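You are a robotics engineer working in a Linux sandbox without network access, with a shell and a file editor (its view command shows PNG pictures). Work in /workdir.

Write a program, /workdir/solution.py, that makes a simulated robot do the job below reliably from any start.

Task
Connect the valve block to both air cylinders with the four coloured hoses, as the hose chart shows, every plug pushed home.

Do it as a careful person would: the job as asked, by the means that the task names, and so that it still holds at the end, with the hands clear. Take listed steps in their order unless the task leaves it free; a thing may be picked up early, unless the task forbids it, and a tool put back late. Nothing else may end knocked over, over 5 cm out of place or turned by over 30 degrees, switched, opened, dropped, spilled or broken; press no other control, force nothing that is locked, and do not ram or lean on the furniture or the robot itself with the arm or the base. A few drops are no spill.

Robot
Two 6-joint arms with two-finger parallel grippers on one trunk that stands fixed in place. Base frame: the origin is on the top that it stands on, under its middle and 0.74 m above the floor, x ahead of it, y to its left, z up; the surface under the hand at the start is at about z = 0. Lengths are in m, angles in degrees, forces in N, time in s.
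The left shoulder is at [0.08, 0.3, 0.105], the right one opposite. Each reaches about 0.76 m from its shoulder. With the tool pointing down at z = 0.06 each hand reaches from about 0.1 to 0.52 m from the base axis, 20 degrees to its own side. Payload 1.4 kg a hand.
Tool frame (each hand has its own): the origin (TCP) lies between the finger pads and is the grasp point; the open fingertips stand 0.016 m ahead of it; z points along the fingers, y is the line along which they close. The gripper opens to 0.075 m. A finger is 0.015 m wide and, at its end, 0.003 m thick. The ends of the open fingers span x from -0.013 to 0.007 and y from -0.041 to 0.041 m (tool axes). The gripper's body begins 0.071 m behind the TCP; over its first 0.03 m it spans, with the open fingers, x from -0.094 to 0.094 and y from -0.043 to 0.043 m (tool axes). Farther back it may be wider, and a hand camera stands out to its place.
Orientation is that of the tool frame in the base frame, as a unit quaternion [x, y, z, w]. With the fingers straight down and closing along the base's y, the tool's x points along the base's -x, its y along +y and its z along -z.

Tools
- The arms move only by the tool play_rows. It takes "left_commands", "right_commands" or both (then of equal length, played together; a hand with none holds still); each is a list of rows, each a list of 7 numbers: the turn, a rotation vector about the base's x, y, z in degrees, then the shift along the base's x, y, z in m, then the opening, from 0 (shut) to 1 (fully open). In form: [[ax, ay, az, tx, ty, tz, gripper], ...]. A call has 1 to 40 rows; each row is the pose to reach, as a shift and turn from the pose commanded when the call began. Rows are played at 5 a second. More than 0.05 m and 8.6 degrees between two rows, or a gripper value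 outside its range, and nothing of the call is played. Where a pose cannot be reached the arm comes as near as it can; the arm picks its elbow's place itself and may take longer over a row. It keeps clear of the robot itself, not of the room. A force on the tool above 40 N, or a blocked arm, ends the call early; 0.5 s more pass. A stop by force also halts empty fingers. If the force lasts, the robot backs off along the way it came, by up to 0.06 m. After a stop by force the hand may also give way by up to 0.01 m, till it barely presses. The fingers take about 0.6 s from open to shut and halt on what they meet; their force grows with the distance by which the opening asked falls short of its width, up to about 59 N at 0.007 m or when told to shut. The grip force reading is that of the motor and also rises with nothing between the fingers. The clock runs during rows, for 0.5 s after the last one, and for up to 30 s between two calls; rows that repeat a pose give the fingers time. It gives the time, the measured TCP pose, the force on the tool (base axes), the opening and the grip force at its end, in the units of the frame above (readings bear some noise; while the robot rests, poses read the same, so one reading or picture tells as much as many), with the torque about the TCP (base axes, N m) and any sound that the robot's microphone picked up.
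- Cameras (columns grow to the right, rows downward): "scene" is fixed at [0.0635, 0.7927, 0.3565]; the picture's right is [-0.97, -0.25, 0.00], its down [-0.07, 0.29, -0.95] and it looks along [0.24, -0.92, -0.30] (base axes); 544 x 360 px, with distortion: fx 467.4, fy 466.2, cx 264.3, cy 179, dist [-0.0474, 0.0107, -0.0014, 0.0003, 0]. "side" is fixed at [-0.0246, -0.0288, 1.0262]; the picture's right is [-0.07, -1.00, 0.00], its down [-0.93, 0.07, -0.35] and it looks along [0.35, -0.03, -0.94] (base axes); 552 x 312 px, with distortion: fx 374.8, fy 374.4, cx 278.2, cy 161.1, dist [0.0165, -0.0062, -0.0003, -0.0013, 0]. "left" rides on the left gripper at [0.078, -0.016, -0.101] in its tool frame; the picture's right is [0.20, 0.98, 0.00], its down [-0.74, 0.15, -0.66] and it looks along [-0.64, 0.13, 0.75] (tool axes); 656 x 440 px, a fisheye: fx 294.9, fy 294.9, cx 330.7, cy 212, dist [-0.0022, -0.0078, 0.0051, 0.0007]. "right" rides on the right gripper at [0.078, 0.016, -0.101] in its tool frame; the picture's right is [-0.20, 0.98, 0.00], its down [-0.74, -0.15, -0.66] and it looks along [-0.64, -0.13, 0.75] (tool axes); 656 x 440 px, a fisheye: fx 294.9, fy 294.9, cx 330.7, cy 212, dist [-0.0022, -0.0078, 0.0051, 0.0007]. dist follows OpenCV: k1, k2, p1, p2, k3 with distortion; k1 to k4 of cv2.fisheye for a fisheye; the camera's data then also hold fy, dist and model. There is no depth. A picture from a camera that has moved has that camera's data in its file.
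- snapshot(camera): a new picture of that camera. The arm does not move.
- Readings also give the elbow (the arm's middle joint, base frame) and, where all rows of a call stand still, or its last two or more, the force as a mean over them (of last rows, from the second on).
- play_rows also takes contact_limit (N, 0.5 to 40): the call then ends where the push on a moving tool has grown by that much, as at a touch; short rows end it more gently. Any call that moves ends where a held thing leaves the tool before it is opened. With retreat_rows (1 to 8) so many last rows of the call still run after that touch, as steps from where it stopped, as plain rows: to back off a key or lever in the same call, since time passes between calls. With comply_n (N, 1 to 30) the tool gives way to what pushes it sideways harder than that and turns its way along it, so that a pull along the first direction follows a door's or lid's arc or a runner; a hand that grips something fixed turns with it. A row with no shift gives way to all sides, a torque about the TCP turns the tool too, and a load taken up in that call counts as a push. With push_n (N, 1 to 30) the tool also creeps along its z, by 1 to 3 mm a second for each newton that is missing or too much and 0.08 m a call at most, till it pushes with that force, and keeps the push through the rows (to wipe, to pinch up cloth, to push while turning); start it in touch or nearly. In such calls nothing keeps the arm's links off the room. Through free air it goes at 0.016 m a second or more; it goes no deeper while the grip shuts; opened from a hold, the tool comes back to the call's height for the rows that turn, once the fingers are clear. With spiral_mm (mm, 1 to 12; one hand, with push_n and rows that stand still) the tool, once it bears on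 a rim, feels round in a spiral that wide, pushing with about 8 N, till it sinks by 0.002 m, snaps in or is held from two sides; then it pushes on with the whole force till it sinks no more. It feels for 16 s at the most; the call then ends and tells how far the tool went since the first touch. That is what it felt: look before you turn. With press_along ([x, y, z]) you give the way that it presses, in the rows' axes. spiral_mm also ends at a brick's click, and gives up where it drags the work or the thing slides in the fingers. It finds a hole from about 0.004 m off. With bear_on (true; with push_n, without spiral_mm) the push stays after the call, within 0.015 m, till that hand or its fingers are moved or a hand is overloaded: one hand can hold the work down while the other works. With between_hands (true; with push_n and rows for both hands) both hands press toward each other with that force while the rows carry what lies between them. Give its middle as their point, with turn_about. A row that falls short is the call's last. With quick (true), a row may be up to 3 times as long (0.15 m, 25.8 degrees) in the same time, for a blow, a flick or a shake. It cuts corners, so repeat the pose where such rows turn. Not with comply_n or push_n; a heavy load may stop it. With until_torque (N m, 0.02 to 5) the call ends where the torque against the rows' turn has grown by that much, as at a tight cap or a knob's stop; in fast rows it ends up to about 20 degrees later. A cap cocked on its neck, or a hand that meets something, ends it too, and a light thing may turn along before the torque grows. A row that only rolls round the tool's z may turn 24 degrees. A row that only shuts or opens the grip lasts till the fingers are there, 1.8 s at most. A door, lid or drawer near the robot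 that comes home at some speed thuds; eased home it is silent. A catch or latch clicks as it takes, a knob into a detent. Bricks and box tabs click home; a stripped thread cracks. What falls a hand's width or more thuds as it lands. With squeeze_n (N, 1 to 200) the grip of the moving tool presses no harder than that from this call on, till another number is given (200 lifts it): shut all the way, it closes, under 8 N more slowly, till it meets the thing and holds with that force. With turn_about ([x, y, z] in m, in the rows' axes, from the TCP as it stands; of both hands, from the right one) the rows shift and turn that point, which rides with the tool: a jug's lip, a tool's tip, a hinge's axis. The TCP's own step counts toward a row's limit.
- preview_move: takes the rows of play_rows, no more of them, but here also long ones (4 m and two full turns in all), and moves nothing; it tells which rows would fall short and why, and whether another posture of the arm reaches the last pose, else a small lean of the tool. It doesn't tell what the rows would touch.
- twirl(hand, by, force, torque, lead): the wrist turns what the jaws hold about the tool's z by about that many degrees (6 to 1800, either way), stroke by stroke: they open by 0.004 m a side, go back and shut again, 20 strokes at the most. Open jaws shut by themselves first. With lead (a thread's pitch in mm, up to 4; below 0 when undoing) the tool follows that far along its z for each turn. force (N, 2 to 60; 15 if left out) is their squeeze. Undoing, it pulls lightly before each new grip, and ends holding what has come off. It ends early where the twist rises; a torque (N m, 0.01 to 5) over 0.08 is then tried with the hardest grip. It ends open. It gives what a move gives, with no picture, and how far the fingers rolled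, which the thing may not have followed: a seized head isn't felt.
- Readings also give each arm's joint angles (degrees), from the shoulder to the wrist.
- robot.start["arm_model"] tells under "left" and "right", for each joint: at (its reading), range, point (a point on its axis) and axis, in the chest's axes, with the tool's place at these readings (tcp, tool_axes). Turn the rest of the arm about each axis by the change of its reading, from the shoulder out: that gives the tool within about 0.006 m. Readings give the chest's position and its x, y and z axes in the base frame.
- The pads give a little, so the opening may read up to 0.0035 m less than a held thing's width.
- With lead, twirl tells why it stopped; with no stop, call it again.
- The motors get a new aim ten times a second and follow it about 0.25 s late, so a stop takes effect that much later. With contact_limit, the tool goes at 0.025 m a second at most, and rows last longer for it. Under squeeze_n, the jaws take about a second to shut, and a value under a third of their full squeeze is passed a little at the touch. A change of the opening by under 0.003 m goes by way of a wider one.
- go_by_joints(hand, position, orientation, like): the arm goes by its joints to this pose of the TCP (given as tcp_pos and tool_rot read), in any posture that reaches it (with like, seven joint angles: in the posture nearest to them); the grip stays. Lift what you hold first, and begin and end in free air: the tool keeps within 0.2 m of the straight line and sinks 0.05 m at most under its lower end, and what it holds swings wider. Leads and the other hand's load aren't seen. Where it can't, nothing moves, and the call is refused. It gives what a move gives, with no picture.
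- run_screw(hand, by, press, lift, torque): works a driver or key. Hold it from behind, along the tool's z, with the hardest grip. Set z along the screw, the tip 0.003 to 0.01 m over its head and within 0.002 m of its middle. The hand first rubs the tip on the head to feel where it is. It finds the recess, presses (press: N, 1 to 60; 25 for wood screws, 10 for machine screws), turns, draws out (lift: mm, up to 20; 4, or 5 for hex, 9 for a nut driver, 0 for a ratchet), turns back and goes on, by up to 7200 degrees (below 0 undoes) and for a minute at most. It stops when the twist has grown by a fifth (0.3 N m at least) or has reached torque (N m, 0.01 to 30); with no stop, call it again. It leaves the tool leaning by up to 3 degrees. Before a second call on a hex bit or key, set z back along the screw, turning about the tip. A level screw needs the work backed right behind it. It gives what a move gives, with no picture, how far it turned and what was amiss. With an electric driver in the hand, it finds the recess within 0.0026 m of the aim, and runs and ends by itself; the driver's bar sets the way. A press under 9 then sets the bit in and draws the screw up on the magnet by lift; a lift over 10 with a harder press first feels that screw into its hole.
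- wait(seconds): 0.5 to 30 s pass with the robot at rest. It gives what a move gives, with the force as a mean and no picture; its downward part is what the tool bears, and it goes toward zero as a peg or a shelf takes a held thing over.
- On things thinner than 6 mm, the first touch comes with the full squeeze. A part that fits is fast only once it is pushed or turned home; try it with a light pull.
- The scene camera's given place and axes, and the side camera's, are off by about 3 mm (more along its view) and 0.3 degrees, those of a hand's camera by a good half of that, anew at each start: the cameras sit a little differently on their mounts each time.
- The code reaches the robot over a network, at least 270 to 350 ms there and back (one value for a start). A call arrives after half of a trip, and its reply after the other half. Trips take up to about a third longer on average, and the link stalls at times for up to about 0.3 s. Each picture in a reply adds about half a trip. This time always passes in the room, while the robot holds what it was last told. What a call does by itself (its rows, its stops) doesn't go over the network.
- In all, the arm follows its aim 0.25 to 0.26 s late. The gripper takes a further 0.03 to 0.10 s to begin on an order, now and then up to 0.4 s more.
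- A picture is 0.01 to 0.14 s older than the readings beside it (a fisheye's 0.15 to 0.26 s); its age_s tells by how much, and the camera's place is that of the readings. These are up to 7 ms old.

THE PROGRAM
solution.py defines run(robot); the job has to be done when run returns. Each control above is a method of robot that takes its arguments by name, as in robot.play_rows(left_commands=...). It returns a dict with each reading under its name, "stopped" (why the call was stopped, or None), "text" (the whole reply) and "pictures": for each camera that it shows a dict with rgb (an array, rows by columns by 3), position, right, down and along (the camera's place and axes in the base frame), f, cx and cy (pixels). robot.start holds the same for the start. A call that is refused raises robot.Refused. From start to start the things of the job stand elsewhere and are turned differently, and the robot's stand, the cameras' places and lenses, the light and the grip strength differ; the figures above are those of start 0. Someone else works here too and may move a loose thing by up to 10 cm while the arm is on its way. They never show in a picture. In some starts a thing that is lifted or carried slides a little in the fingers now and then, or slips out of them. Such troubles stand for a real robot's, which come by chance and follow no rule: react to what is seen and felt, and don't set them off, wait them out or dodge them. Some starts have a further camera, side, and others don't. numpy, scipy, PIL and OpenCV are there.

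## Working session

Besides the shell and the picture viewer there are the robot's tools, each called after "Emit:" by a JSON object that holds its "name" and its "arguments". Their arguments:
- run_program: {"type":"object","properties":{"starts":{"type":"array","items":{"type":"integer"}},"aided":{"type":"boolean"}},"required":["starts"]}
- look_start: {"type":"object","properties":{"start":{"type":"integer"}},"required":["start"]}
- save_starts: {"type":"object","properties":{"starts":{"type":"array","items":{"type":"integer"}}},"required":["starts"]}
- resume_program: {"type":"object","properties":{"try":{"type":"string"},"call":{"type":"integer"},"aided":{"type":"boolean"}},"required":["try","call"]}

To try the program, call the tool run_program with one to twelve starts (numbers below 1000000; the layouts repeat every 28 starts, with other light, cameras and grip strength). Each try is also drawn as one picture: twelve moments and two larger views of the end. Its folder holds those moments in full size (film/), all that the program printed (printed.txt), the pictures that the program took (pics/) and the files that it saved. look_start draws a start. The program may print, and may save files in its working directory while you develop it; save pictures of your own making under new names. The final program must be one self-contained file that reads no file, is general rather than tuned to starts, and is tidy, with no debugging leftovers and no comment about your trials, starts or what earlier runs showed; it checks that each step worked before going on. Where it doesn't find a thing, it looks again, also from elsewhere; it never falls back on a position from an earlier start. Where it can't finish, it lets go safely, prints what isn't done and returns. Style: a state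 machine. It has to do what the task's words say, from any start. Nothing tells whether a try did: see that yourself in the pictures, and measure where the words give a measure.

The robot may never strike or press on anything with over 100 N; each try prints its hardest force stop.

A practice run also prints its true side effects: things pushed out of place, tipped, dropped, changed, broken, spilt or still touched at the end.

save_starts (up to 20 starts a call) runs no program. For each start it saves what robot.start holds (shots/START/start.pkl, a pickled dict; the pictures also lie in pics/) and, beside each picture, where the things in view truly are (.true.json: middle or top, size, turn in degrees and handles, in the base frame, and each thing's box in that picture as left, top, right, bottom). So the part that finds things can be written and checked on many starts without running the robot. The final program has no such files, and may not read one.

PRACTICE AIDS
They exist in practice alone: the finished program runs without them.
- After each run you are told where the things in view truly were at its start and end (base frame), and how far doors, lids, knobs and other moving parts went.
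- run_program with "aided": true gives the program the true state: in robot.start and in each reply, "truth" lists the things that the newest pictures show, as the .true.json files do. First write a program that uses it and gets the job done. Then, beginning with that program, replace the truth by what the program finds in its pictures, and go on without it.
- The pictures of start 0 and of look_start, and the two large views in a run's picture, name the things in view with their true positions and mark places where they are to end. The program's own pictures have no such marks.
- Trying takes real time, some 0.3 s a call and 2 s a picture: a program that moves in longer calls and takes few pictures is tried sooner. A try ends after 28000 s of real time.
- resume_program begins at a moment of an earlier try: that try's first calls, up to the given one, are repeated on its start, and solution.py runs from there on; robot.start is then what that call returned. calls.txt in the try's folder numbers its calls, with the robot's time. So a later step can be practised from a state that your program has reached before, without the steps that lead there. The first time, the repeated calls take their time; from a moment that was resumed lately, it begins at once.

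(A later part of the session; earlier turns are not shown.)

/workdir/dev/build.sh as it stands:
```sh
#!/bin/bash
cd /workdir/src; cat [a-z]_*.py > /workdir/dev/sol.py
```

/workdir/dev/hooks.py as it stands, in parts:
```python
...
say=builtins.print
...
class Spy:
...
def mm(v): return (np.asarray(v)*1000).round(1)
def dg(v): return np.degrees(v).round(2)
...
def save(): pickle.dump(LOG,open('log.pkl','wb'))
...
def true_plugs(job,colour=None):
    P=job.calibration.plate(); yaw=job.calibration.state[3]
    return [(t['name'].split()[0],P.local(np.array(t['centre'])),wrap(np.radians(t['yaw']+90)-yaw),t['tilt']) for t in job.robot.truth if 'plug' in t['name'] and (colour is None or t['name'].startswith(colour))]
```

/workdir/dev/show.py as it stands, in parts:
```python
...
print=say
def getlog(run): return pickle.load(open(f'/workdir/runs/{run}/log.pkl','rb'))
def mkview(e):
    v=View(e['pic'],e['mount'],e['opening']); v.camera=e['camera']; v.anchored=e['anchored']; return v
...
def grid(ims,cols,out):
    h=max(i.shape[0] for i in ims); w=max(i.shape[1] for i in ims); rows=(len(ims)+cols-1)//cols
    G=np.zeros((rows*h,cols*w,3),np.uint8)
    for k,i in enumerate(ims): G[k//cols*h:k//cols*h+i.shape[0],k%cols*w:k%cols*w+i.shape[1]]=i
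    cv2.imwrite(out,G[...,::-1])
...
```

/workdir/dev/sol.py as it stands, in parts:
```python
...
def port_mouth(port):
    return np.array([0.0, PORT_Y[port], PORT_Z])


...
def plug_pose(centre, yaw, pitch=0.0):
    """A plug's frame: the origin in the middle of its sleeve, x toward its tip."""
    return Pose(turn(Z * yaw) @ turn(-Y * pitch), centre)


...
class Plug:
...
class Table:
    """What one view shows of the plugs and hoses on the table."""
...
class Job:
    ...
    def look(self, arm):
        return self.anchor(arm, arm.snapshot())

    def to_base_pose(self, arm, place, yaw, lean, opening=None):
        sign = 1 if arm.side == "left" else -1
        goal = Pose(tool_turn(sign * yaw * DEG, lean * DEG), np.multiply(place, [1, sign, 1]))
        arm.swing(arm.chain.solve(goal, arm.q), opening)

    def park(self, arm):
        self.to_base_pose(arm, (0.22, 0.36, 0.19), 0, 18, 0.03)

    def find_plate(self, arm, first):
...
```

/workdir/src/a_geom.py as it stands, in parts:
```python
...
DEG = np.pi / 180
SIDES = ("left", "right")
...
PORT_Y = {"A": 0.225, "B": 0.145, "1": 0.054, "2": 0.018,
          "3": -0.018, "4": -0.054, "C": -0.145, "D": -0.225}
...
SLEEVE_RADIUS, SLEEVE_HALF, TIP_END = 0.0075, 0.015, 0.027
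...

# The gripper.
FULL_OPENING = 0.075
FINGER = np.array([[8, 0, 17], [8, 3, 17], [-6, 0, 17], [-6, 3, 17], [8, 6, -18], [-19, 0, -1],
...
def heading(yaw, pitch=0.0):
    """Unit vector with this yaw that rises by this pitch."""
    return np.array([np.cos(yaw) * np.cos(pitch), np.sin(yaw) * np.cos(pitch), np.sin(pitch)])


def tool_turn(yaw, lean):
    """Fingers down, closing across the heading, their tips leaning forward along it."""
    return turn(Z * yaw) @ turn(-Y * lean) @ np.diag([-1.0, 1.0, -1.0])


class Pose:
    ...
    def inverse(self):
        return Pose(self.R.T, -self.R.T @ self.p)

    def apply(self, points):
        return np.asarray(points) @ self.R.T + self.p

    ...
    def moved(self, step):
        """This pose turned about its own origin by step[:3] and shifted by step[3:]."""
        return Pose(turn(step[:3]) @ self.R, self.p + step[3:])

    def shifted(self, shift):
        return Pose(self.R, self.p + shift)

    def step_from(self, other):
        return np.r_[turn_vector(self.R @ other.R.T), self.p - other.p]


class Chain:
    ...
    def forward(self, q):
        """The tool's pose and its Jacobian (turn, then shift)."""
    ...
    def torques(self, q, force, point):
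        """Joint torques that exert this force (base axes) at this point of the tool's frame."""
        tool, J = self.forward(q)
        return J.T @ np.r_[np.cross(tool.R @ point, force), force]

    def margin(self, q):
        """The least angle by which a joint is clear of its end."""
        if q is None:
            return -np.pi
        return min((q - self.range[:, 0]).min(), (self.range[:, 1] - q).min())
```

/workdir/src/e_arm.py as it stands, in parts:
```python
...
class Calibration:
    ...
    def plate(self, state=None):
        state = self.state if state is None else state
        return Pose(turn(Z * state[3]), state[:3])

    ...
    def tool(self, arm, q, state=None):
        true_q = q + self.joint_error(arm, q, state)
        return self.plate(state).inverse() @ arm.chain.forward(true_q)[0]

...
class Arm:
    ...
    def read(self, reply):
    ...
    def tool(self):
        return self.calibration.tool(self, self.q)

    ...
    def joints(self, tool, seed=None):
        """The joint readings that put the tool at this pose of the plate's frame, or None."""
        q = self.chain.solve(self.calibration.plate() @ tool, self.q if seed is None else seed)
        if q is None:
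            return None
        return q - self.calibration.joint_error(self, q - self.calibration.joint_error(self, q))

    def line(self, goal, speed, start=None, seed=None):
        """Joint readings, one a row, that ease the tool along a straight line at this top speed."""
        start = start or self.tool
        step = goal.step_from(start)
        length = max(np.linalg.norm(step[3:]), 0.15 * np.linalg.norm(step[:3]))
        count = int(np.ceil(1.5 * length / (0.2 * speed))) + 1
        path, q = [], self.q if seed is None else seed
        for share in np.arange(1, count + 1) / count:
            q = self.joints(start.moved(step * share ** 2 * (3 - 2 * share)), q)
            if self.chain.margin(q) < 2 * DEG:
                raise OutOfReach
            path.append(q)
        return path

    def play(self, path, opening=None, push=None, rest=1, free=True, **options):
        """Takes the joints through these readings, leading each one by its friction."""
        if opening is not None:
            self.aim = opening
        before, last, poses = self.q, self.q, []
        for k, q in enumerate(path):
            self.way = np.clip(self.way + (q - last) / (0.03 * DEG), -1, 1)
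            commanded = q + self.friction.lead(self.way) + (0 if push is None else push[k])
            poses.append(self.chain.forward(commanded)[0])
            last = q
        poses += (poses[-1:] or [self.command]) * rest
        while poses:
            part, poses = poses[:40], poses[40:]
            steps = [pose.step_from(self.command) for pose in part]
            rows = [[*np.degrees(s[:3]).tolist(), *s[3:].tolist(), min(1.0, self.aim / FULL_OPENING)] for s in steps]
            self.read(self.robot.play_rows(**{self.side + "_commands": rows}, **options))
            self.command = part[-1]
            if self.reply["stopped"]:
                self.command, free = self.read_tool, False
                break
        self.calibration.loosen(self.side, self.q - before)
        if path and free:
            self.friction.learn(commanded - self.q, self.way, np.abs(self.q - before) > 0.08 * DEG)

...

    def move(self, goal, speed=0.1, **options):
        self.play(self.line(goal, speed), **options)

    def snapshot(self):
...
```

View /workdir/start0/pics/000_side.png

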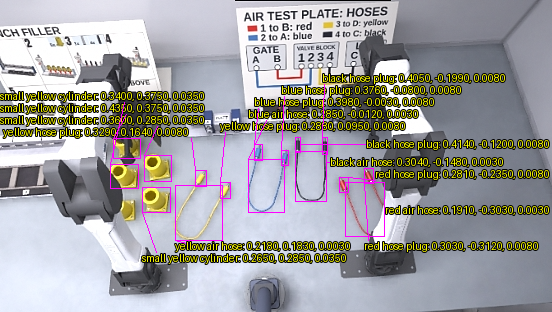

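```bash
cd /workdir && ls runs runs/0{09,10,11,12,13,14}* && cat dev/show.py dev/crop.py dev/data.py dev/det.py
```

```text
runs:
003_start0
004_start0
005_start1
005_start10
005_start12
005_start14
005_start16
005_start17
005_start21
005_start22
005_start3
005_start4
005_start6
005_start8
006_start2
007_start2
008_start0
009_start0
010_start0
011_start0
012_start0
013_start0
014_start0
015_start28
015_start29
015_start30
015_start31
015_start32
015_start33
015_start34
015_start35
015_start36
015_start37
015_start38
015_start39
016_start40
016_start41
016_start42
016_start43
016_start44
016_start45
016_start46
016_start47
017_start48
017_start49
017_start50
017_start51
017_start52
017_start53
017_start54
017_start55

runs/009_start0:
calls.txt
film
film.png
log.pkl
pics
printed.txt
solution.py

runs/010_start0:
calls.txt
film
film.png
log.pkl
pics
printed.txt
solution.py

runs/011_start0:
calls.txt
film
film.png
pics
printed.txt
solution.py

runs/012_start0:
calls.txt
film
film.png
log.pkl
pics
printed.txt
solution.py

runs/013_start0:
calls.txt
film
film.png
log.pkl
pics
printed.txt
solution.py

runs/014_start0:
calls.txt
film
film.png
log.pkl
pics
printed.txt
solution.py
import sys; sys.path.insert(0,'/workdir/dev')
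from hooks import *
print=say

def getlog(run): return pickle.load(open(f'/workdir/runs/{run}/log.pkl','rb'))
def mkview(e):
    v=View(e['pic'],e['mount'],e['opening']); v.camera=e['camera']; v.anchored=e['anchored']; return v
def overlay(v,s=2,cam=None,gam=0.7):
    im=(255*(v.rgb/255)**gam).astype(np.uint8); im=cv2.resize(im,None,fx=s,fy=s,interpolation=cv2.INTER_CUBIC)
    i,px,n=Plate().visible(v,cam or v.camera)
    for p in px: cv2.circle(im,tuple(((p+0.5)*s-0.5).round().astype(int)),1,(0,255,0),-1)
    return im
def grid(ims,cols,out):
    h=max(i.shape[0] for i in ims); w=max(i.shape[1] for i in ims); rows=(len(ims)+cols-1)//cols
    G=np.zeros((rows*h,cols*w,3),np.uint8)
    for k,i in enumerate(ims): G[k//cols*h:k//cols*h+i.shape[0],k%cols*w:k%cols*w+i.shape[1]]=i
    cv2.imwrite(out,G[...,::-1])
if __name__=='__main__':
    L=getlog(sys.argv[1]); idx=[int(a) for a in sys.argv[2:]] or range(len(L))
    grid([overlay(mkview(L[i]),1) for i in idx],2 if len(idx)<=4 else 3,'/workdir/dev/z.png')
from show import *
def crop(v,c=(325,185),r=70,s=4,gam=0.6):
    im=(255*(v.rgb/255)**gam).astype(np.uint8)[c[1]-r:c[1]+r,c[0]-r:c[0]+r]
    return cv2.resize(im,None,fx=s,fy=s,interpolation=cv2.INTER_CUBIC)
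if __name__=='__main__':
    L=getlog(sys.argv[1]); idx=[int(a) for a in sys.argv[2:]] or range(len(L))
    grid([crop(mkview(L[i]),r=60,s=3) for i in idx],min(4,len(idx)),'/workdir/dev/z.png')
from show import *
import glob
RUNS=sorted([g.split('/')[-1] for g in glob.glob('/workdir/runs/01[567]_start*')],key=lambda r:int(r.split('start')[1]))
def start_of(run):
    return pickle.load(open('/workdir/shots/%d/start.pkl'%(int(run.split('start')[1])%28),'rb'))
from data import *
S=pickle.load(open('set.pkl','rb')); t=time.time(); byrun={}
for i,e in enumerate(S):
    v=mkview(e); T=Table(v,()); e['det']=T.plugs(); e['i']=i; byrun.setdefault(e['run'],[]).append(e)
    e['vis']=[T.amount(c,plug_pose(p,h).apply(np.array([[x,y,0] for x in (-.024,0,.022) for y in (-.013,.013)])))[1].all() and np.linalg.norm(p-v.camera.p)<0.43 and (v.camera.p-p)[2]>0.45*np.linalg.norm(p-v.camera.p) for c,p,h in e['plugs']]
print('time',(time.time()-t)/len(S)); E={'hover':[],'far':[]}; miss=[]; fp=[]; n=0; sc=[]
for run,L in byrun.items():
    A=[];B=[]
    for e in L:
        for d in e['det']:
            c,p,h=min((t for t in e['plugs'] if t[0]==d.colour),key=lambda t:np.linalg.norm(t[1]-d.place))
            if np.linalg.norm(p-d.place)<0.02: A.append(p[:2]);B.append(d.place[:2])
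    a=np.array(A)@[1,1j]; b=np.array(B)@[1,1j]; r=np.vdot(a-a.mean(),b-b.mean()); r/=abs(r); f=lambda p:(complex(*p[:2])-a.mean())*r+b.mean()
    for e in L:
        used=set()
        for k,(c,p,h) in enumerate(e['plugs']):
            z=f(p); m=[d for d in e['det'] if d.colour==c and abs(complex(*d.place[:2])-z)<0.012]
            n+=e['vis'][k]
            if m:
                d=m[0]; used.add(id(d)); w=(complex(*d.place[:2])-z)/np.exp(1j*h); dy=wrap(d.yaw-h-np.angle(r))/DEG; sc.append(d.score)
                E['hover' if e['tag']=='hover' and np.linalg.norm(p[:2]-e['tool'].p[:2])<0.025 else 'far'].append((w.real*1e3,w.imag*1e3,dy,COLOURS.index(c)))
                if abs(dy)>15: print('yaw',e['i'],c,round(dy),mm(p),round(d.score,2))
            elif e['vis'][k]: miss.append((e['i'],c,mm(p)[:2].tolist()))
        fp+=[(e['i'],d.colour,mm(d.place)[:2].tolist(),round(float(d.score),2)) for d in e['det'] if id(d) not in used]
for k,v in E.items():
    v=np.array(v); print(k,len(v),np.percentile(v[:,:3],[1,16,50,84,99],axis=0).T.round(1).tolist(),[v[v[:,3]==c,0].mean().round(1) for c in range(4)])
print('black',np.percentile([d.score for e in S for d in e['det'] if d.colour=='black'],[1,5,25,50]));print('score',np.percentile(sc,[1,5,50]));print('miss',len(miss),'of',n,miss[:25]); print('fp',len(fp),sorted(fp,key=lambda f:-f[3])[:25])
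```

```bash
cd /workdir && cat runs/009_start0/solution.py; echo -----; cat runs/010_start0/solution.py; echo -----; cat runs/013_start0/solution.py; echo ------; cat runs/014_start0/solution.py; cut -c1-220 runs/014_start0/printed.txt | tail -30
```

```text
import sys; sys.path.insert(0,'/workdir/dev')
from hooks import *
def settle(arm,goal,n=4,tol=0.0005):
    for k in range(n):
        e=goal.step_from(arm.tool); print('   err',dg(e[:3]),mm(e[3:]),arm.force)
        if np.linalg.norm(e[3:])<tol: break
        arm.move(goal,0.03)
def run(robot):
    robot=Spy(robot); job=Job(robot)
    job.park(job.arms['left']); arm=job.arms['right']; print(job.find_plate(arm,True))
    print('plate',job.calibration.state[:4])
    for p,yaw,lean in (((-0.2,-0.05,0.13),10,15),((-0.14,-0.1,0.1),-15,25),((-0.12,0.0,0.09),20,25)):
        arm.swing(arm.joints(Pose(tool_turn(yaw*DEG,lean*DEG),p)),0.03); job.look(arm)
    c,p,h,_=min(true_plugs(job,'blue'),key=lambda t:t[1][1]); print(c,mm(p),dg(h))
    g=Pose(tool_turn(h,25*DEG),p*[1,1,0]-0.0106*heading(h)+Z*0.0185)
    arm.swing(arm.joints(g.shifted(Z*0.05))); job.look(arm)
    arm.move(g.shifted(Z*0.02)); job.look(arm)
    arm.move(g,0.04); settle(arm,g,3,0.001); job.look(arm)
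    checkpoint(job,'a0',g=g)
    arm.play([],0.0,rest=4); print('grip',arm.opening,arm.reply['right_finger_force'],arm.force); job.look(arm)
    print(true_plugs(job,'blue'),arm.tool.p)
    arm.move(g.shifted(Z*0.06)); job.look(arm); print('grip',arm.opening,arm.reply['right_finger_force'],arm.force)
    print(true_plugs(job,'blue'),arm.tool.p)
    pre=Pose(tool_turn(0,25*DEG),port_mouth('2')+[-0.0106-0.021-0.015,0,0.011])
    arm.move(pre.shifted([-0.02,0,0.03])); job.look(arm)
    arm.move(pre); settle(arm,pre,3); job.look(arm)
    print(true_plugs(job,'blue'),arm.tool.p)
    checkpoint(job,'a1',pre=pre)
    save()
-----
import sys; sys.path.insert(0,'/workdir/dev')
from hooks import *
def run(robot):
    robot=Spy(robot); job,ex=restore(robot,'a1'); arm=job.arms['right']; pre=ex['pre']
    q=arm.q; start=arm.tool
    for k in range(1,23):
        goal=pre.shifted(X*0.002*k)
        path=arm.line(goal,0.02,start=start,seed=q); start=goal; q=path[-1]
        arm.play(path,free=False,rest=1)
        e=arm.tool.step_from(pre); print(k*2,dg(e[:3]),mm(e[3:]),arm.force,arm.reply['right_moment'],arm.opening,dg(q-arm.q))
        if k in (8,12,16,22): job.look(arm); print([(mm(p),dg(h),t) for c,p,h,t in true_plugs(job,'blue')])
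        if abs(arm.force[0])>30: break
    checkpoint(job,'a2',pre=pre)
    save()
-----
import sys; sys.path.insert(0,'/workdir/dev')
from hooks import *
K=np.array([80,80,80,10,10,10.])
def lead(job,arm,q,F,r):
    P=job.calibration.plate(); tool,J=arm.chain.forward(q); F=P.R@F; r=P.R@r
    return J.T@np.r_[np.cross(r,F),F]/K
def run(robot):
    robot=Spy(robot); job,ex=restore(robot,'a1'); arm=job.arms['right']; pre=ex['pre']
    arm.move(pre.shifted(X*0.016),0.02,free=False)
    r=np.array([0.03,0,-0.011])
    def push(Fs,depth,**o):
        q=arm.joints(pre.shifted(X*depth))
        arm.play([q]*len(Fs),push=[lead(job,arm,q,X*F,r) for F in Fs],free=False,rest=0,**o)
        e=arm.tool.step_from(pre); print(Fs,o,dg(e[:3]),mm(e[3:]),arm.force,arm.reply['right_moment'],arm.opening,dg(q-arm.q))
    def look(): job.look(arm); print([(mm(p),dg(h),t) for c,p,h,t in true_plugs(job,'blue')][1:])
    push([2,4,6,6],0.021)
    push([8,10,12,14,14,14,14,14],0.026,comply_n=30); look()
    if not arm.reply['stopped']:
        for F in (18,22,26,30):
            push([F-2,F,F,F,F],0.028,comply_n=30); look()
            if arm.reply['stopped']: break
    save()
------
import sys; sys.path.insert(0,'/workdir/dev')
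from hooks import *
K=np.array([80,80,80,10,10,10.])
def lead(job,arm,q,F,r):
    P=job.calibration.plate(); tool,J=arm.chain.forward(q); F=P.R@F; r=P.R@r
    return J.T@np.r_[np.cross(r,F),F]/K
def run(robot):
    robot=Spy(robot); job,ex=restore(robot,'a1'); arm=job.arms['right']; pre=ex['pre']
    r=np.array([0.03,0,-0.011])
    for dy,dz in [(a,0) for a in (-4,-3,-2,-1,0,1,2,3,4)]+[(0,a) for a in (-4,-3,-2,-1,1,2,3,4)]:
        p=pre.shifted(np.array([0,dy,dz])/1000)
        arm.move(p.shifted(X*0.004),0.03)
        arm.move(p.shifted(X*0.0145),0.02); e0=arm.tool.step_from(pre)
        q=arm.joints(p.shifted(X*0.019))
        path=arm.line(p.shifted(X*0.019),0.01); 
        arm.play(path,free=False); e1=arm.tool.step_from(pre)
        Fs=[1.5,3,4.5,5]
        arm.play([q]*len(Fs),push=[lead(job,arm,q,X*F,r) for F in Fs],free=False,rest=1)
        e=arm.tool.step_from(pre); print(dy,dz,mm(e0[3:]),mm(e1[3:]),mm(e[3:]),dg(e[:3]),arm.force)
        Fs=[3,1,0]
        arm.play([q]*len(Fs),push=[lead(job,arm,q,X*F,r) for F in Fs],free=False,rest=0)
        arm.move(arm.tool.shifted(-X*0.02),0.03,free=False)
    job.look(arm); print([(mm(p),dg(h),t) for c,p,h,t in true_plugs(job,'blue')][1:],mm(arm.tool.p))
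    save()
-4 0 [13.8 -3.3  0.7] [14.  -3.6 -0.8] [15.5 -4.   0.1] [0.1  0.79 0.35] [-9.  -1.3 -0.5]
-3 0 [13.3 -1.4 -0. ] [14.3 -4.  -2.1] [15.7 -4.  -1.3] [-0.58  0.99  0.31] [-9.2 -1.6 -0.5]
-2 0 [14.5 -0.6  0.6] [16.6 -0.2  0.4] [20.8 -0.4  0.5] [ 0.3  -0.43  0.13] [-5.  0. -2.]
-1 0 [14.4 -0.6 -0. ] [16.1 -0.   0.8] [22.6 -0.2  0.8] [ 0.12 -0.48 -0.03] [-7.8 -0.8 -1. ]
0 0 [13.   1.  -0.9] [15.2 -0.5 -0.2] [22.6 -0.3  0.7] [ 0.11 -0.46 -0.15] [-6.2 -0.8 -1. ]
1 0 [13.   0.8 -1.7] [14.4  0.2 -1.6] [15.7 -0.3 -1.2] [-0.55  0.56  0.06] [-8.1 -1.2 -0.1]
2 0 [14.   4.4 -0.5] [14.7  2.2 -0.7] [15.7  2.1 -0.2] [-0.03  0.59  0.33] [-10.2  -1.3   0.1]
3 0 [13.7  2.6  0.9] [14.5  2.4 -1.2] [16.1  2.2 -0.3] [-0.52  0.53  0.13] [-4.   2.  -0.1]
4 0 [12.5  5.4 -0.1] [14.6  3.6 -1.3] [15.8  3.2 -0.8] [-0.14  0.58  0.31] [-7.9  0.4  0.9]
0 -4 [14.1 -0.3 -3.8] [14.4 -0.5 -5.4] [15.8 -0.8 -5.1] [-0.37  0.71  0.29] [-6.5  1.  -0.2]
0 -3 [14.3  0.9 -3.9] [14.6 -0.5 -3.9] [15.8 -1.1 -3.7] [-0.25  0.59  0.36] [-10.5  -1.4  -1.2]
0 -2 [14.2 -0.4 -2.6] [14.5 -0.5 -3.1] [15.6 -0.4 -3.3] [-0.23  0.69  0.17] [-8.2 -1.8  0.8]
0 -1 [13.9  0.7 -1. ] [14.7  0.3 -1.2] [22.6 -0.1  0.4] [-0.13 -0.83 -0.09] [-8.1 -3.1 -1.4]
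0 1 [13.6  0.3  0.9] [16.8 -0.2  1.1] [21.  -1.3  1.7] [ 0.19 -0.16 -0.21] [-3.   1.1 -1.2]
0 2 [14.7  1.1  1.6] [16.7 -0.3  0.6] [21.5 -0.5  1. ] [ 0.22 -0.35 -0.33] [-3.8  1.  -3.4]
0 3 [13.7  0.   3.2] [14.7 -0.3  2.4] [20.2 -0.6  1.5] [-0.17  0.17  0.12] [-4.9 -0.6 -0.5]
0 4 [14.1  0.8  3.8] [14.4  0.3  3.2] [19.  -0.4  1.8] [ 0.04 -0.05  0.29] [-2.8  2.2 -2.3]
  look 0 right 253 0.9 innov [-0.11  0.15 -0.08] [-0.3 -0.2 -1. ]
[(array([-39. ,  18.2,  36.3]), np.float64(0.17), 89)] [-49.6  16.   46.4]
```

```bash
cd /workdir/dev && python3 show.py 010_start0 && python3 -c "
from show import *
L=getlog('010_start0'); print(len(L)); 
print([ (t['name'],t.keys()) for t in L[0]['truth'] if 'hose' in t['name']][:3])
print([ t for t in L[0]['truth'] if 'hose' in t['name']][:3])
"
```

```text
4
[('yellow air hose', dict_keys(['name', 'centre', 'corners', 'top_z'])), ('yellow hose plug', dict_keys(['name', 'centre', 'size', 'yaw', 'tilt', 'foot_top_z'])), ('yellow hose plug', dict_keys(['name', 'centre', 'size', 'yaw', 'tilt', 'foot_top_z']))]
[{'name': 'yellow air hose', 'centre': [0.218, 0.183, 0.003], 'corners': [[0.156, 0.184, 0.002], [0.266, 0.108, 0.007], [0.308, 0.177, 0.007], [0.185, 0.233, 0.002]], 'top_z': 0.007}, {'name': 'yellow hose plug', 'centre': [0.329, 0.164, 0.008], 'size': [0.015, 0.015, 0.042], 'yaw': -121.0, 'tilt': 90, 'foot_top_z': [0.0, 0.015]}, {'name': 'yellow hose plug', 'centre': [0.288, 0.095, 0.008], 'size': [0.015, 0.015, 0.042], 'yaw': -121.0, 'tilt': 90, 'foot_top_z': [0.0, 0.015]}]
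```

```bash
cd /workdir/dev && python3 -c "
from crop import *
L=getlog('009_start0'); print(len(L))
ims=[cv2.resize((255*(mkview(L[i]).rgb/255)**0.7).astype(np.uint8),None,fx=1,fy=1) for i in (4,7,8,10)]
grid(ims,2,'z.png')
"
```

```text
10Traceback (most recent call last):
  File "<string>", line 4, in <module>
    ims=[cv2.resize((255*(mkview(L[i]).rgb/255)**0.7).astype(np.uint8),None,fx=1,fy=1) for i in (4,7,8,10)]
                                 ~^^^
IndexError: list index out of range
```

View /workdir/dev/z.png

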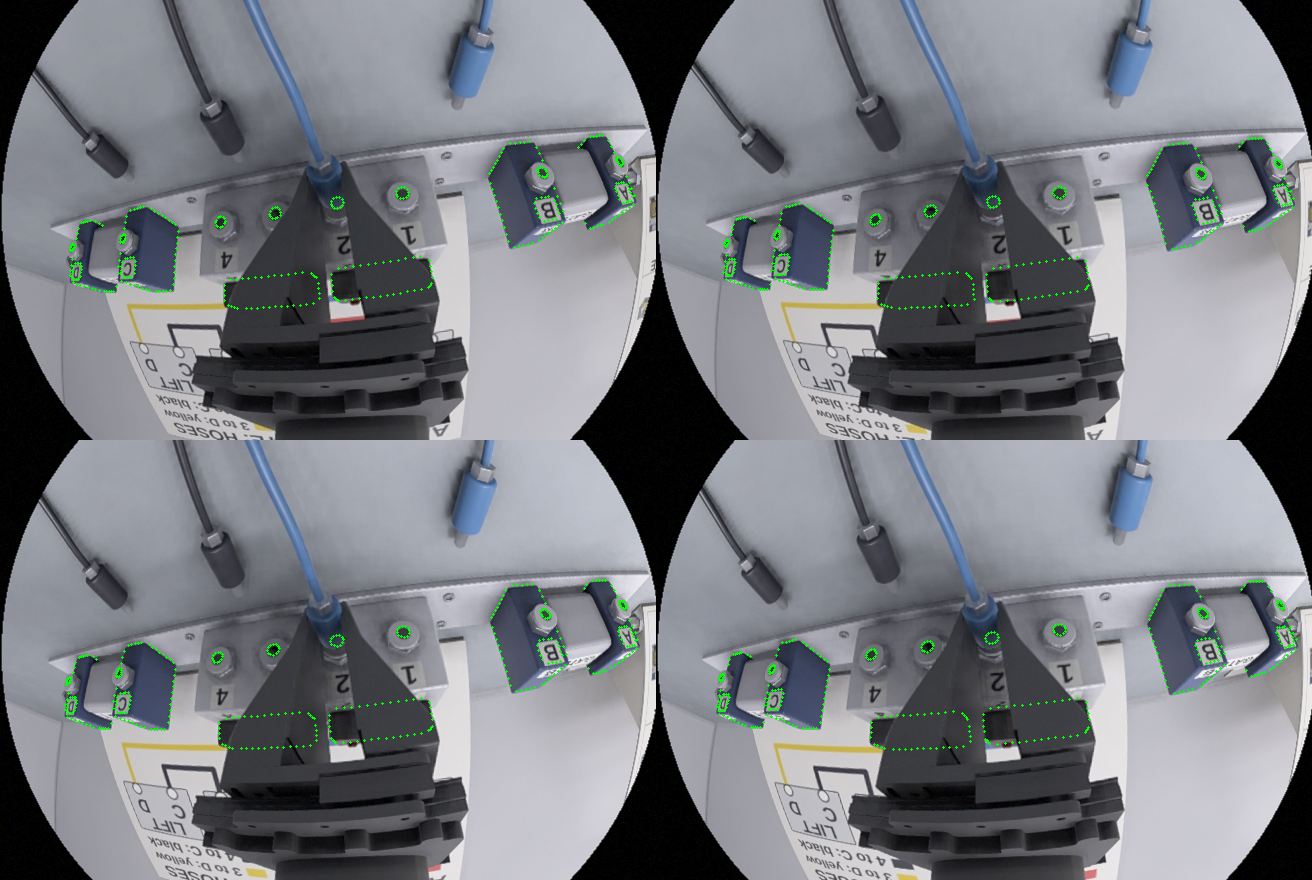

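```bash
cd /workdir && python3 - <<'E'
import re
s=open('src/e_arm.py').read()
s=s.replace('''        length = max(np.linalg.norm(step[3:]), 0.15 * np.linalg.norm(step[:3]))
''','''        length = max(np.linalg.norm(step[3:]), 0.2 * np.linalg.norm(step[:3]))
''')
s=s.replace('''        before, last, poses = self.q, self.q, []
        for k, q in enumerate(path):
            self.way = np.clip(self.way + (q - last) / (0.03 * DEG), -1, 1)
            commanded = q + self.friction.lead(self.way) + (0 if push is None else push[k])
            poses.append(self.chain.forward(commanded)[0])
            last = q
        poses += (poses[-1:] or [self.command]) * rest
''','''        before, last, poses = self.q, self.q, [self.command]
        for k, q in enumerate(path):
            self.way = np.clip(self.way + (q - last) / (0.03 * DEG), -1, 1)
            commanded = q + self.friction.lead(self.way) + (0 if push is None else push[k])
            step = self.chain.forward(commanded)[0].step_from(poses[-1])
            count = 1 + int(max(np.linalg.norm(step[:3]) / (8.4 * DEG), np.linalg.norm(step[3:]) / 0.049))
            poses += [poses[-1].moved(step * (n + 1) / count) for n in range(count)]
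            last = q
        poses = poses[1:] + poses[-1:] * rest
''')
s=s.replace('''    def move(self, goal, speed=0.1, **options):
        self.play(self.line(goal, speed), **options)
''','''    def route(self, goals, speed):
        path, start = [], self.tool
        for goal in goals:
            path += self.line(goal, speed, start, path[-1] if path else None)
            start = goal
        return path

    def move(self, *goals, speed=0.1, **options):
        self.play(self.route(goals, speed), **options)

    def settle(self, goal, tolerance, tries=3):
        """Steps toward a near pose until the tool is there to within a tolerance for each axis."""
        for _ in range(tries):
            if (np.abs(self.tool.p - goal.p) < tolerance).all():
                break
            self.move(goal, speed=0.03)

    def press(self, tool, point, way, forces, **options):
        """Aims at a pose while the soft joints are wound up to push with these forces, one a row."""
        q = self.joints(tool)
        lead = self.chain.torques(q, self.calibration.plate().R @ way, point) / STIFFNESS
        self.play([q] * len(forces), push=[lead * force for force in forces], free=False, comply_n=30, **options)

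    def grip(self, opening):
        self.play([], opening, rest=4)
''')
open('src/e_arm.py','w').write(s)
s=open('src/a_geom.py').read()
s=s.replace('''# The gripper.
''','''# The arms and grippers.
STIFFNESS = np.array([80.0, 80.0, 80.0, 10.0, 10.0, 10.0])
''')
open('src/a_geom.py','w').write(s)
E
cat > dev/p1.py <<'E'
from hooks import *
CHART={'red':'1B','blue':'2A','yellow':'3D','black':'4C'}
def at_height(pose,z): return Pose(pose.R,np.r_[pose.p[:2],z])
def grasp_pose(plug,lean,back=0.004):
    R=tool_turn(plug.yaw,lean); tip=R@np.array([0.008,0,0.017])
    return Pose(R,np.r_[(plug.place-back*heading(plug.yaw))[:2],-tip[2]])
def port_pose(port,x): return plug_pose(port_mouth(port)+X*x,0)
class P1(Job):
    def travel(s,arm,goal,speed=0.15,opening=None):
        here=arm.tool; z=0.09; way=[]
        if here.p[2]<z-0.01: way.append(at_height(here,z))
        if goal.p[2]<z-0.01: way.append(at_height(goal,z))
        arm.move(*way,goal,speed=speed,opening=opening)
    def reach(s,arm,pose): return arm.chain.margin(arm.joints(pose,arm.chain.home))>4*DEG
    def survey(s,arm):
        s.tag='survey'; s.to_base_pose(arm,(0.2,0.16,0.18),-15,15,0.028); v=s.look(arm); s.note(v)
    def note(s,v):
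        found=Table(v,s.plugged).plugs()
        print('   plugs',[(p.colour,mm(p.place[:2]).tolist(),round(p.yaw/DEG),round(float(p.score),2)) for p in found]); return found
    def truth(s,colour): return [Plug(c,plug_pose(np.r_[(p-0.006*heading(h))[:2],0.0075],h),1) for c,p,h,t in true_plugs(s,colour) if p[2]<0.02]
    def pick(s,arm,plug,lean):
        s.tag='hover'
        s.travel(arm,at_height(grasp_pose(plug,lean),0.085),opening=0.03); v=s.look(arm)
        near=[p for p in s.note(v) if p.colour==plug.colour and np.linalg.norm(p.place-plug.place)<0.02]
        if not near: print('NOT FOUND'); return None
        plug=max(near,key=lambda p:p.score); g=grasp_pose(plug,lean)
        arm.move(g.shifted(Z*0.02)); s.tag='low'; s.note(s.look(arm)); 
        arm.move(g.shifted(-Z*0.001),speed=0.04,free=False); e=arm.tool.step_from(g); print('   down',dg(e[:3]),mm(e[3:]))
        arm.grip(0.0); held=arm.tool.inverse()@plug.pose; s.tag='grip'; s.look(arm)
        pitch=np.arctan2(held.R[2,0],-held.R[0,0]); held=Pose(tool_turn(0,pitch).T,held.p*[1,0,1])
        print('   grip',arm.opening,mm(held.p),dg(pitch))
        if not 0.012<arm.opening<0.0155: arm.grip(0.03); arm.move(at_height(arm.tool,0.09)); return None
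        back=max(0,plug.pose.apply(X*TIP_END)[0]+0.012)
        arm.move(g.shifted([-back,0,0.006]),at_height(g.shifted(-X*back),0.09)); s.tag='lift'; s.look(arm)
        return held
    def insert(s,arm,held,port):
        hi=held.inverse(); tip=held.apply(X*TIP_END)
        pre=port_pose(port,-TIP_END-0.008)@hi
        s.travel(arm,pre.shifted([-0.012,0,0.03]),0.1); s.tag='above'; s.look(arm)
        arm.move(pre.shifted(-X*0.004),speed=0.06); s.tag='pre'; s.look(arm)
        print('   true',[(mm(p),dg(h),t) for c,p,h,t in true_plugs(s) if p[2]>0.02 and abs(p[1]-PORT_Y[port])<0.01],'est',mm((arm.tool@held).apply(X*0.006)))
        for k,(dy,dz) in enumerate([(0,0.5),(0,0.5),(0,3),(0,-2),(2.5,0.5),(-2.5,0.5),(2,3),(-2,3),(2,-2),(-2,-2),(0,5),(0,-4)]):
            off=np.array([0,dy,dz])/1000
            arm.move(pre.shifted(off+X*0.005),speed=0.02); arm.settle(pre.shifted(off+X*0.005),np.array([0.002,0.0007,0.0007]))
            arm.move(pre.shifted(off+X*0.011),speed=0.015,free=False,rest=0)
            arm.press(pre.shifted(off+X*0.012),tip,X,[1.5,3,4.5,5])
            t=arm.tool.apply(tip)-port_mouth(port); print('   probe',dy,dz,mm(t),arm.force)
            if k==0: s.tag='touch'; s.look(arm)
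            if t[0]>0.004: break
            arm.press(pre.shifted(off+X*0.008),tip,X,[2,0],rest=0); arm.move(pre.shifted(off-X*0.002),speed=0.03,free=False)
        else: return False
        off=t*[0,1,1]; home=pre.shifted(off+X*0.02)
        for F in (14,18):
            arm.press(home,tip,X,[F-6,F-4,F-2,F,F,F,F]); snap='snap' in arm.reply['text']; print('   seat',F,snap,mm(arm.tool.apply(tip)-port_mouth(port)),arm.force)
            if snap: break
        arm.press(home,tip,X,[8,4,0,0]); a=arm.tool.apply(tip); s.tag='seated'; s.look(arm)
        print('   relaxed',mm(a-port_mouth(port)),mm(arm.tool.apply(tip)-port_mouth(port)))
        a=arm.tool.apply(tip)
        arm.press(home,tip,X,[-3,-6,-8,-8,-8]); print('   pulled',mm(arm.tool.apply(tip)-a),arm.force)
        arm.press(home,tip,X,[-4,0,1,0]); arm.grip(0.026); s.tag='released'; s.look(arm)
        arm.move(arm.tool.shifted([-0.004,0,0.025]),at_height(arm.tool.shifted(-X*0.03),0.11),free=False)
        if snap: s.plugged[port]=1
        return snap
    def lay(s,arm,held,place,yaw=0):
        g=plug_pose(np.r_[place,0.0075],yaw)@held.inverse()
        s.travel(arm,g.shifted(Z*0.001),0.1); s.tag='laid'; s.look(arm); arm.grip(0.028); arm.move(at_height(g,0.1)); s.note(s.look(arm))
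    def start(s):
        s.park(s.arms['right']); s.tag='find'
        for side in SIDES:
            arm=s.arms[side]; s.find_plate(arm,side=='left'); s.survey(arm); s.park(arm)
        s.last=None
    def step(s,colour,lean=20*DEG):
        """one action on this colour; truth for the far look"""
        for side in SIDES:
            if len(s.truth(colour))>=sum(p not in s.plugged for p in CHART[colour]): break
            s.use(s.arms[side]); s.survey(s.arms[side])
        plugs=s.truth(colour); ports=[p for p in CHART[colour] if p not in s.plugged]; opts=[]
        print('STEP',colour,[(mm(p.place[:2]).tolist(),round(p.yaw/DEG)) for p in plugs],ports)
        for plug in plugs:
            for arm in s.arms.values():
                g=grasp_pose(plug,lean)
                if not (s.reach(arm,g) and s.reach(arm,at_height(g,0.09))): continue
                held=g.inverse()@plug.pose
                for port in ports:
                    t=port_pose(port,-0.012)@held.inverse()
                    cross=len(plugs)==2 and (plug.place[1]>np.mean([p.place[1] for p in plugs]))!=(PORT_Y[port]>np.mean([PORT_Y[p] for p in ports]))
                    if s.reach(arm,t) and s.reach(arm,at_height(t,0.1)): opts.append((cross+np.linalg.norm(arm.joints(t)-arm.chain.home)*0.1+np.linalg.norm(arm.joints(g)-arm.chain.home)*0.1,plug,arm,port))
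                opts.append((5+np.linalg.norm(arm.joints(g)-arm.chain.home)*0.1,plug,arm,None))
        if not opts: print('NO OPTION'); return False
        _,plug,arm,port=min(opts,key=lambda o:o[0]); print('DO',colour,arm.side,port,mm(plug.place),'call',s.robot.n,'t',arm.reply['t'])
        s.use(arm); held=s.pick(arm,plug,lean)
        if held is not None:
            if port:
                if not s.insert(arm,held,port) and arm.aim==0: s.lay(arm,held,[-0.1,PORT_Y[port]])
            else: s.lay(arm,held,[-0.12,-s.calibration.state[1]*0.7])
        s.survey(arm); return True
    def use(s,arm):
        if s.last is not None and s.last is not arm: s.park(s.last)
        s.last=arm
E
cat > solution.py <<'E'
import sys; sys.path.insert(0,'/workdir/dev')
from p1 import *
def run(robot):
    robot=Spy(robot); job=P1(robot)
    try:
        job.start()
        for colour in ('black','blue','red','yellow'):
            for k in range(5):
                if all(p in job.plugged for p in CHART[colour]) or not job.step(colour): break
        job.park(job.last)
    finally:
        save(); say(sorted(job.plugged))
E
bash dev/build.sh
```

```text
(no output)
```

Emit:
{"name": "run_program", "arguments": {"starts": [0,1,2], "aided": true}}

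```text
start 0: the program crashed; ended at 459 s after 213 calls; force stops 0; side effects: none; picture: runs/018_start0/film.png
truly, at the start (base frame, m): yellow air hose middle [0.218, 0.183, 0.003]; yellow hose plug middle [0.329, 0.164, 0.008], turned -121.0 degrees; yellow hose plug middle [0.288, 0.095, 0.008], turned -121.0 degrees; blue air hose middle [0.285, -0.012, 0.003]; blue hose plug middle [0.398, -0.003, 0.008], turned -106.0 degrees; blue hose plug middle [0.376, -0.08, 0.008], turned -106.0 degrees; black air hose middle [0.304, -0.148, 0.003]; black hose plug middle [0.414, -0.12, 0.008], turned -97.0 degrees; black hose plug middle [0.405, -0.199, 0.008], turned -97.0 degrees; red air hose middle [0.191, -0.303, 0.003]; red hose plug middle [0.281, -0.235, 0.008], turned -74.0 degrees; red hose plug middle [0.303, -0.312, 0.008], turned -74.0 degrees; small yellow cylinder middle [0.36, 0.285, 0.035], turned -83.0 degrees; small yellow cylinder middle [0.435, 0.375, 0.035], turned -88.0 degrees; small yellow cylinder middle [0.34, 0.375, 0.035], turned -93.0 degrees; small yellow cylinder middle [0.265, 0.285, 0.035], turned -96.0 degrees
truly, at the end (base frame, m): yellow air hose middle [0.348, -0.097, 0.061]; yellow hose plug middle [0.354, -0.019, 0.009], turned 151.0 degrees; yellow hose plug middle [0.447, -0.108, 0.036], turned -90.0 degrees; blue air hose middle [0.357, 0.03, 0.016]; blue hose plug middle [0.447, 0.135, 0.036], turned -90.0 degrees; blue hose plug middle [0.447, -0.072, 0.036], turned -91.0 degrees; black air hose middle [0.344, -0.189, 0.017]; black hose plug middle [0.448, -0.144, 0.036], turned -90.0 degrees; black hose plug middle [0.447, -0.235, 0.036], turned -90.0 degrees; red air hose middle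 [0.322, -0.089, 0.024]; red hose plug middle [0.268, -0.206, 0.008], turned 158.0 degrees; red hose plug middle [0.448, -0.036, 0.036], turned -90.0 degrees; small yellow cylinder middle [0.36, 0.285, 0.035], turned -83.0 degrees; small yellow cylinder middle [0.265, 0.285, 0.035], turned -96.0 degrees; hose chart middle [0.631, -0.183, 0.133], turned -91.0 degrees; small yellow cylinder middle [0.34, 0.375, 0.035], turned -93.0 degrees
['1', '2', '3', '4', 'A', 'C']
Traceback (most recent call last):
  File "solution.py", line 9, in run
    if all(p in job.plugged for p in CHART[colour]) or not job.step(colour): break
                                                           ~~~~~~~~^^^^^^^^
  File "/workdir/dev/p1.py", line 91, in step
    s.use(arm); held=s.pick(arm,plug,lean)
                     ~~~~~~^^^^^^^^^^^^^^^
  File "/workdir/dev/p1.py", line 27, in pick
    arm.move(g.shifted(Z*0.02)); s.tag='low'; s.note(s.look(arm));
    ~~~~~~~~^^^^^^^^^^^^^^^^^^^
  File "/workdir/dev/sol.py", line 745, in move
    self.play(self.route(goals, speed), **options)
              ~~~~~~~~~~^^^^^^^^^^^^^^
  File "/workdir/dev/sol.py", line 740, in route
    path += self.line(goal, speed, start, path[-1] if path else None)
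            ~~~~~~~~~^^^^^^^^^^^^^^^^^^^^^^^^^^^^^^^^^^^^^^^^^^^^^^^^
  File "/workdir/dev/sol.py", line 699, in line
    raise OutOfReach
sol.OutOfReach

start 1: the program ran to its end; ended at 862 s after 421 calls; force stops 0; side effects: none; picture: runs/018_start1/film.png
truly, at the start (base frame, m): yellow air hose middle [0.175, 0.202, 0.003]; yellow hose plug middle [0.279, 0.245, 0.008], turned -88.0 degrees; yellow hose plug middle [0.281, 0.165, 0.008], turned -88.0 degrees; blue air hose middle [0.156, -0.039, 0.003]; blue hose plug middle [0.261, 0.004, 0.008], turned -89.0 degrees; blue hose plug middle [0.262, -0.079, 0.008], turned -90.0 degrees; black air hose middle [0.246, 0.036, 0.003]; black hose plug middle [0.357, 0.057, 0.008], turned -100.0 degrees; black hose plug middle [0.343, -0.022, 0.008], turned -100.0 degrees; red air hose middle [0.17, -0.218, 0.003]; red hose plug middle [0.254, -0.142, 0.008], turned -69.0 degrees; red hose plug middle [0.283, -0.217, 0.008], turned -69.0 degrees; small yellow cylinder middle [0.31, 0.385, 0.035], turned -83.0 degrees; small yellow cylinder middle [0.385, 0.475, 0.035], turned -88.0 degrees; small yellow cylinder middle [0.215, 0.385, 0.035], turned -96.0 degrees; small yellow cylinder middle [0.29, 0.475, 0.035], turned -93.0 degrees
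truly, at the end (base frame, m): yellow air hose middle [0.238, 0.049, 0.009]; yellow hose plug middle [0.37, 0.017, 0.008], turned 94.0 degrees; yellow hose plug middle [0.293, 0.157, 0.008], turned 121.0 degrees; blue air hose middle [0.275, 0.157, 0.014]; blue hose plug middle [0.396, 0.235, 0.036], turned -90.0 degrees; blue hose plug middle [0.305, 0.0, 0.008], turned -157.0 degrees; black air hose middle [0.332, -0.123, 0.032]; black hose plug middle [0.397, -0.044, 0.036], turned -90.0 degrees; black hose plug middle [0.352, -0.205, 0.008], turned -120.0 degrees; red air hose middle [0.274, 0.109, 0.031]; red hose plug middle [0.292, -0.016, 0.008], turned 17.0 degrees; red hose plug middle [0.398, 0.155, 0.036], turned -89.0 degrees; small yellow cylinder middle [0.215, 0.385, 0.035], turned -96.0 degrees; small yellow cylinder middle [0.31, 0.385, 0.035], turned -83.0 degrees; small yellow cylinder middle [0.195, 0.475, 0.035], turned -86.0 degrees; small yellow cylinder middle [0.29, 0.475, 0.035], turned -93.0 degrees
['4', 'A', 'B']

start 2: the program crashed; ended at 542 s after 229 calls; force stops 0; side effects: none; picture: runs/018_start2/film.png
truly, at the start (base frame, m): yellow air hose middle [0.261, 0.265, 0.003]; yellow hose plug middle [0.363, 0.312, 0.008], turned -86.0 degrees; yellow hose plug middle [0.369, 0.232, 0.008], turned -86.0 degrees; blue air hose middle [0.218, 0.085, 0.003]; blue hose plug middle [0.315, 0.142, 0.008], turned -80.0 degrees; blue hose plug middle [0.329, 0.064, 0.008], turned -80.0 degrees; black air hose middle [0.193, -0.041, 0.003]; black hose plug middle [0.303, -0.016, 0.008], turned -98.0 degrees; black hose plug middle [0.291, -0.095, 0.008], turned -98.0 degrees; red air hose middle [0.179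, -0.26, 0.003]; red hose plug middle [0.236, -0.163, 0.008], turned -51.0 degrees; red hose plug middle [0.286, -0.225, 0.008], turned -51.0 degrees; small yellow cylinder middle [0.31, 0.385, 0.035], turned -83.0 degrees; small yellow cylinder middle [0.385, 0.475, 0.035], turned -88.0 degrees; small yellow cylinder middle [0.215, 0.385, 0.035], turned -96.0 degrees; small yellow cylinder middle [0.29, 0.475, 0.035], turned -93.0 degrees
truly, at the end (base frame, m): yellow air hose middle [0.261, 0.265, 0.003]; yellow hose plug middle [0.363, 0.312, 0.008], turned -86.0 degrees; yellow hose plug middle [0.369, 0.232, 0.008], turned -86.0 degrees; blue air hose middle [0.272, 0.181, 0.011]; blue hose plug middle [0.394, 0.235, 0.036], turned -90.0 degrees; blue hose plug middle [0.334, 0.062, 0.008], turned -127.0 degrees; black air hose middle [0.283, -0.025, 0.016]; black hose plug middle [0.386, -0.021, 0.008], turned -107.0 degrees; black hose plug middle [0.387, -0.046, 0.035], turned -87.0 degrees; red air hose middle [0.256, 0.046, 0.009]; red hose plug middle [0.326, -0.046, 0.008], turned 61.0 degrees; red hose plug middle [0.376, 0.055, 0.008], turned 72.0 degrees; small yellow cylinder middle [0.215, 0.385, 0.035], turned -96.0 degrees; small yellow cylinder middle [0.31, 0.385, 0.035], turned -83.0 degrees; small yellow cylinder middle [0.195, 0.475, 0.035], turned -86.0 degrees; small yellow cylinder middle [0.29, 0.475, 0.035], turned -93.0 degrees
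[]
Traceback (most recent call last):
  File "solution.py", line 9, in run
    if all(p in job.plugged for p in CHART[colour]) or not job.step(colour): break
                                                           ~~~~~~~~^^^^^^^^
  File "/workdir/dev/p1.py", line 91, in step
    s.use(arm); held=s.pick(arm,plug,lean)
                     ~~~~~~^^^^^^^^^^^^^^^
  File "/workdir/dev/p1.py", line 27, in pick
    arm.move(g.shifted(Z*0.02)); s.tag='low'; s.note(s.look(arm));
    ~~~~~~~~^^^^^^^^^^^^^^^^^^^
  File "/workdir/dev/sol.py", line 745, in move
    self.play(self.route(goals, speed), **options)
              ~~~~~~~~~~^^^^^^^^^^^^^^
  File "/workdir/dev/sol.py", line 740, in route
    path += self.line(goal, speed, start, path[-1] if path else None)
            ~~~~~~~~~^^^^^^^^^^^^^^^^^^^^^^^^^^^^^^^^^^^^^^^^^^^^^^^^
  File "/workdir/dev/sol.py", line 699, in line
    raise OutOfReach
sol.OutOfReach
```

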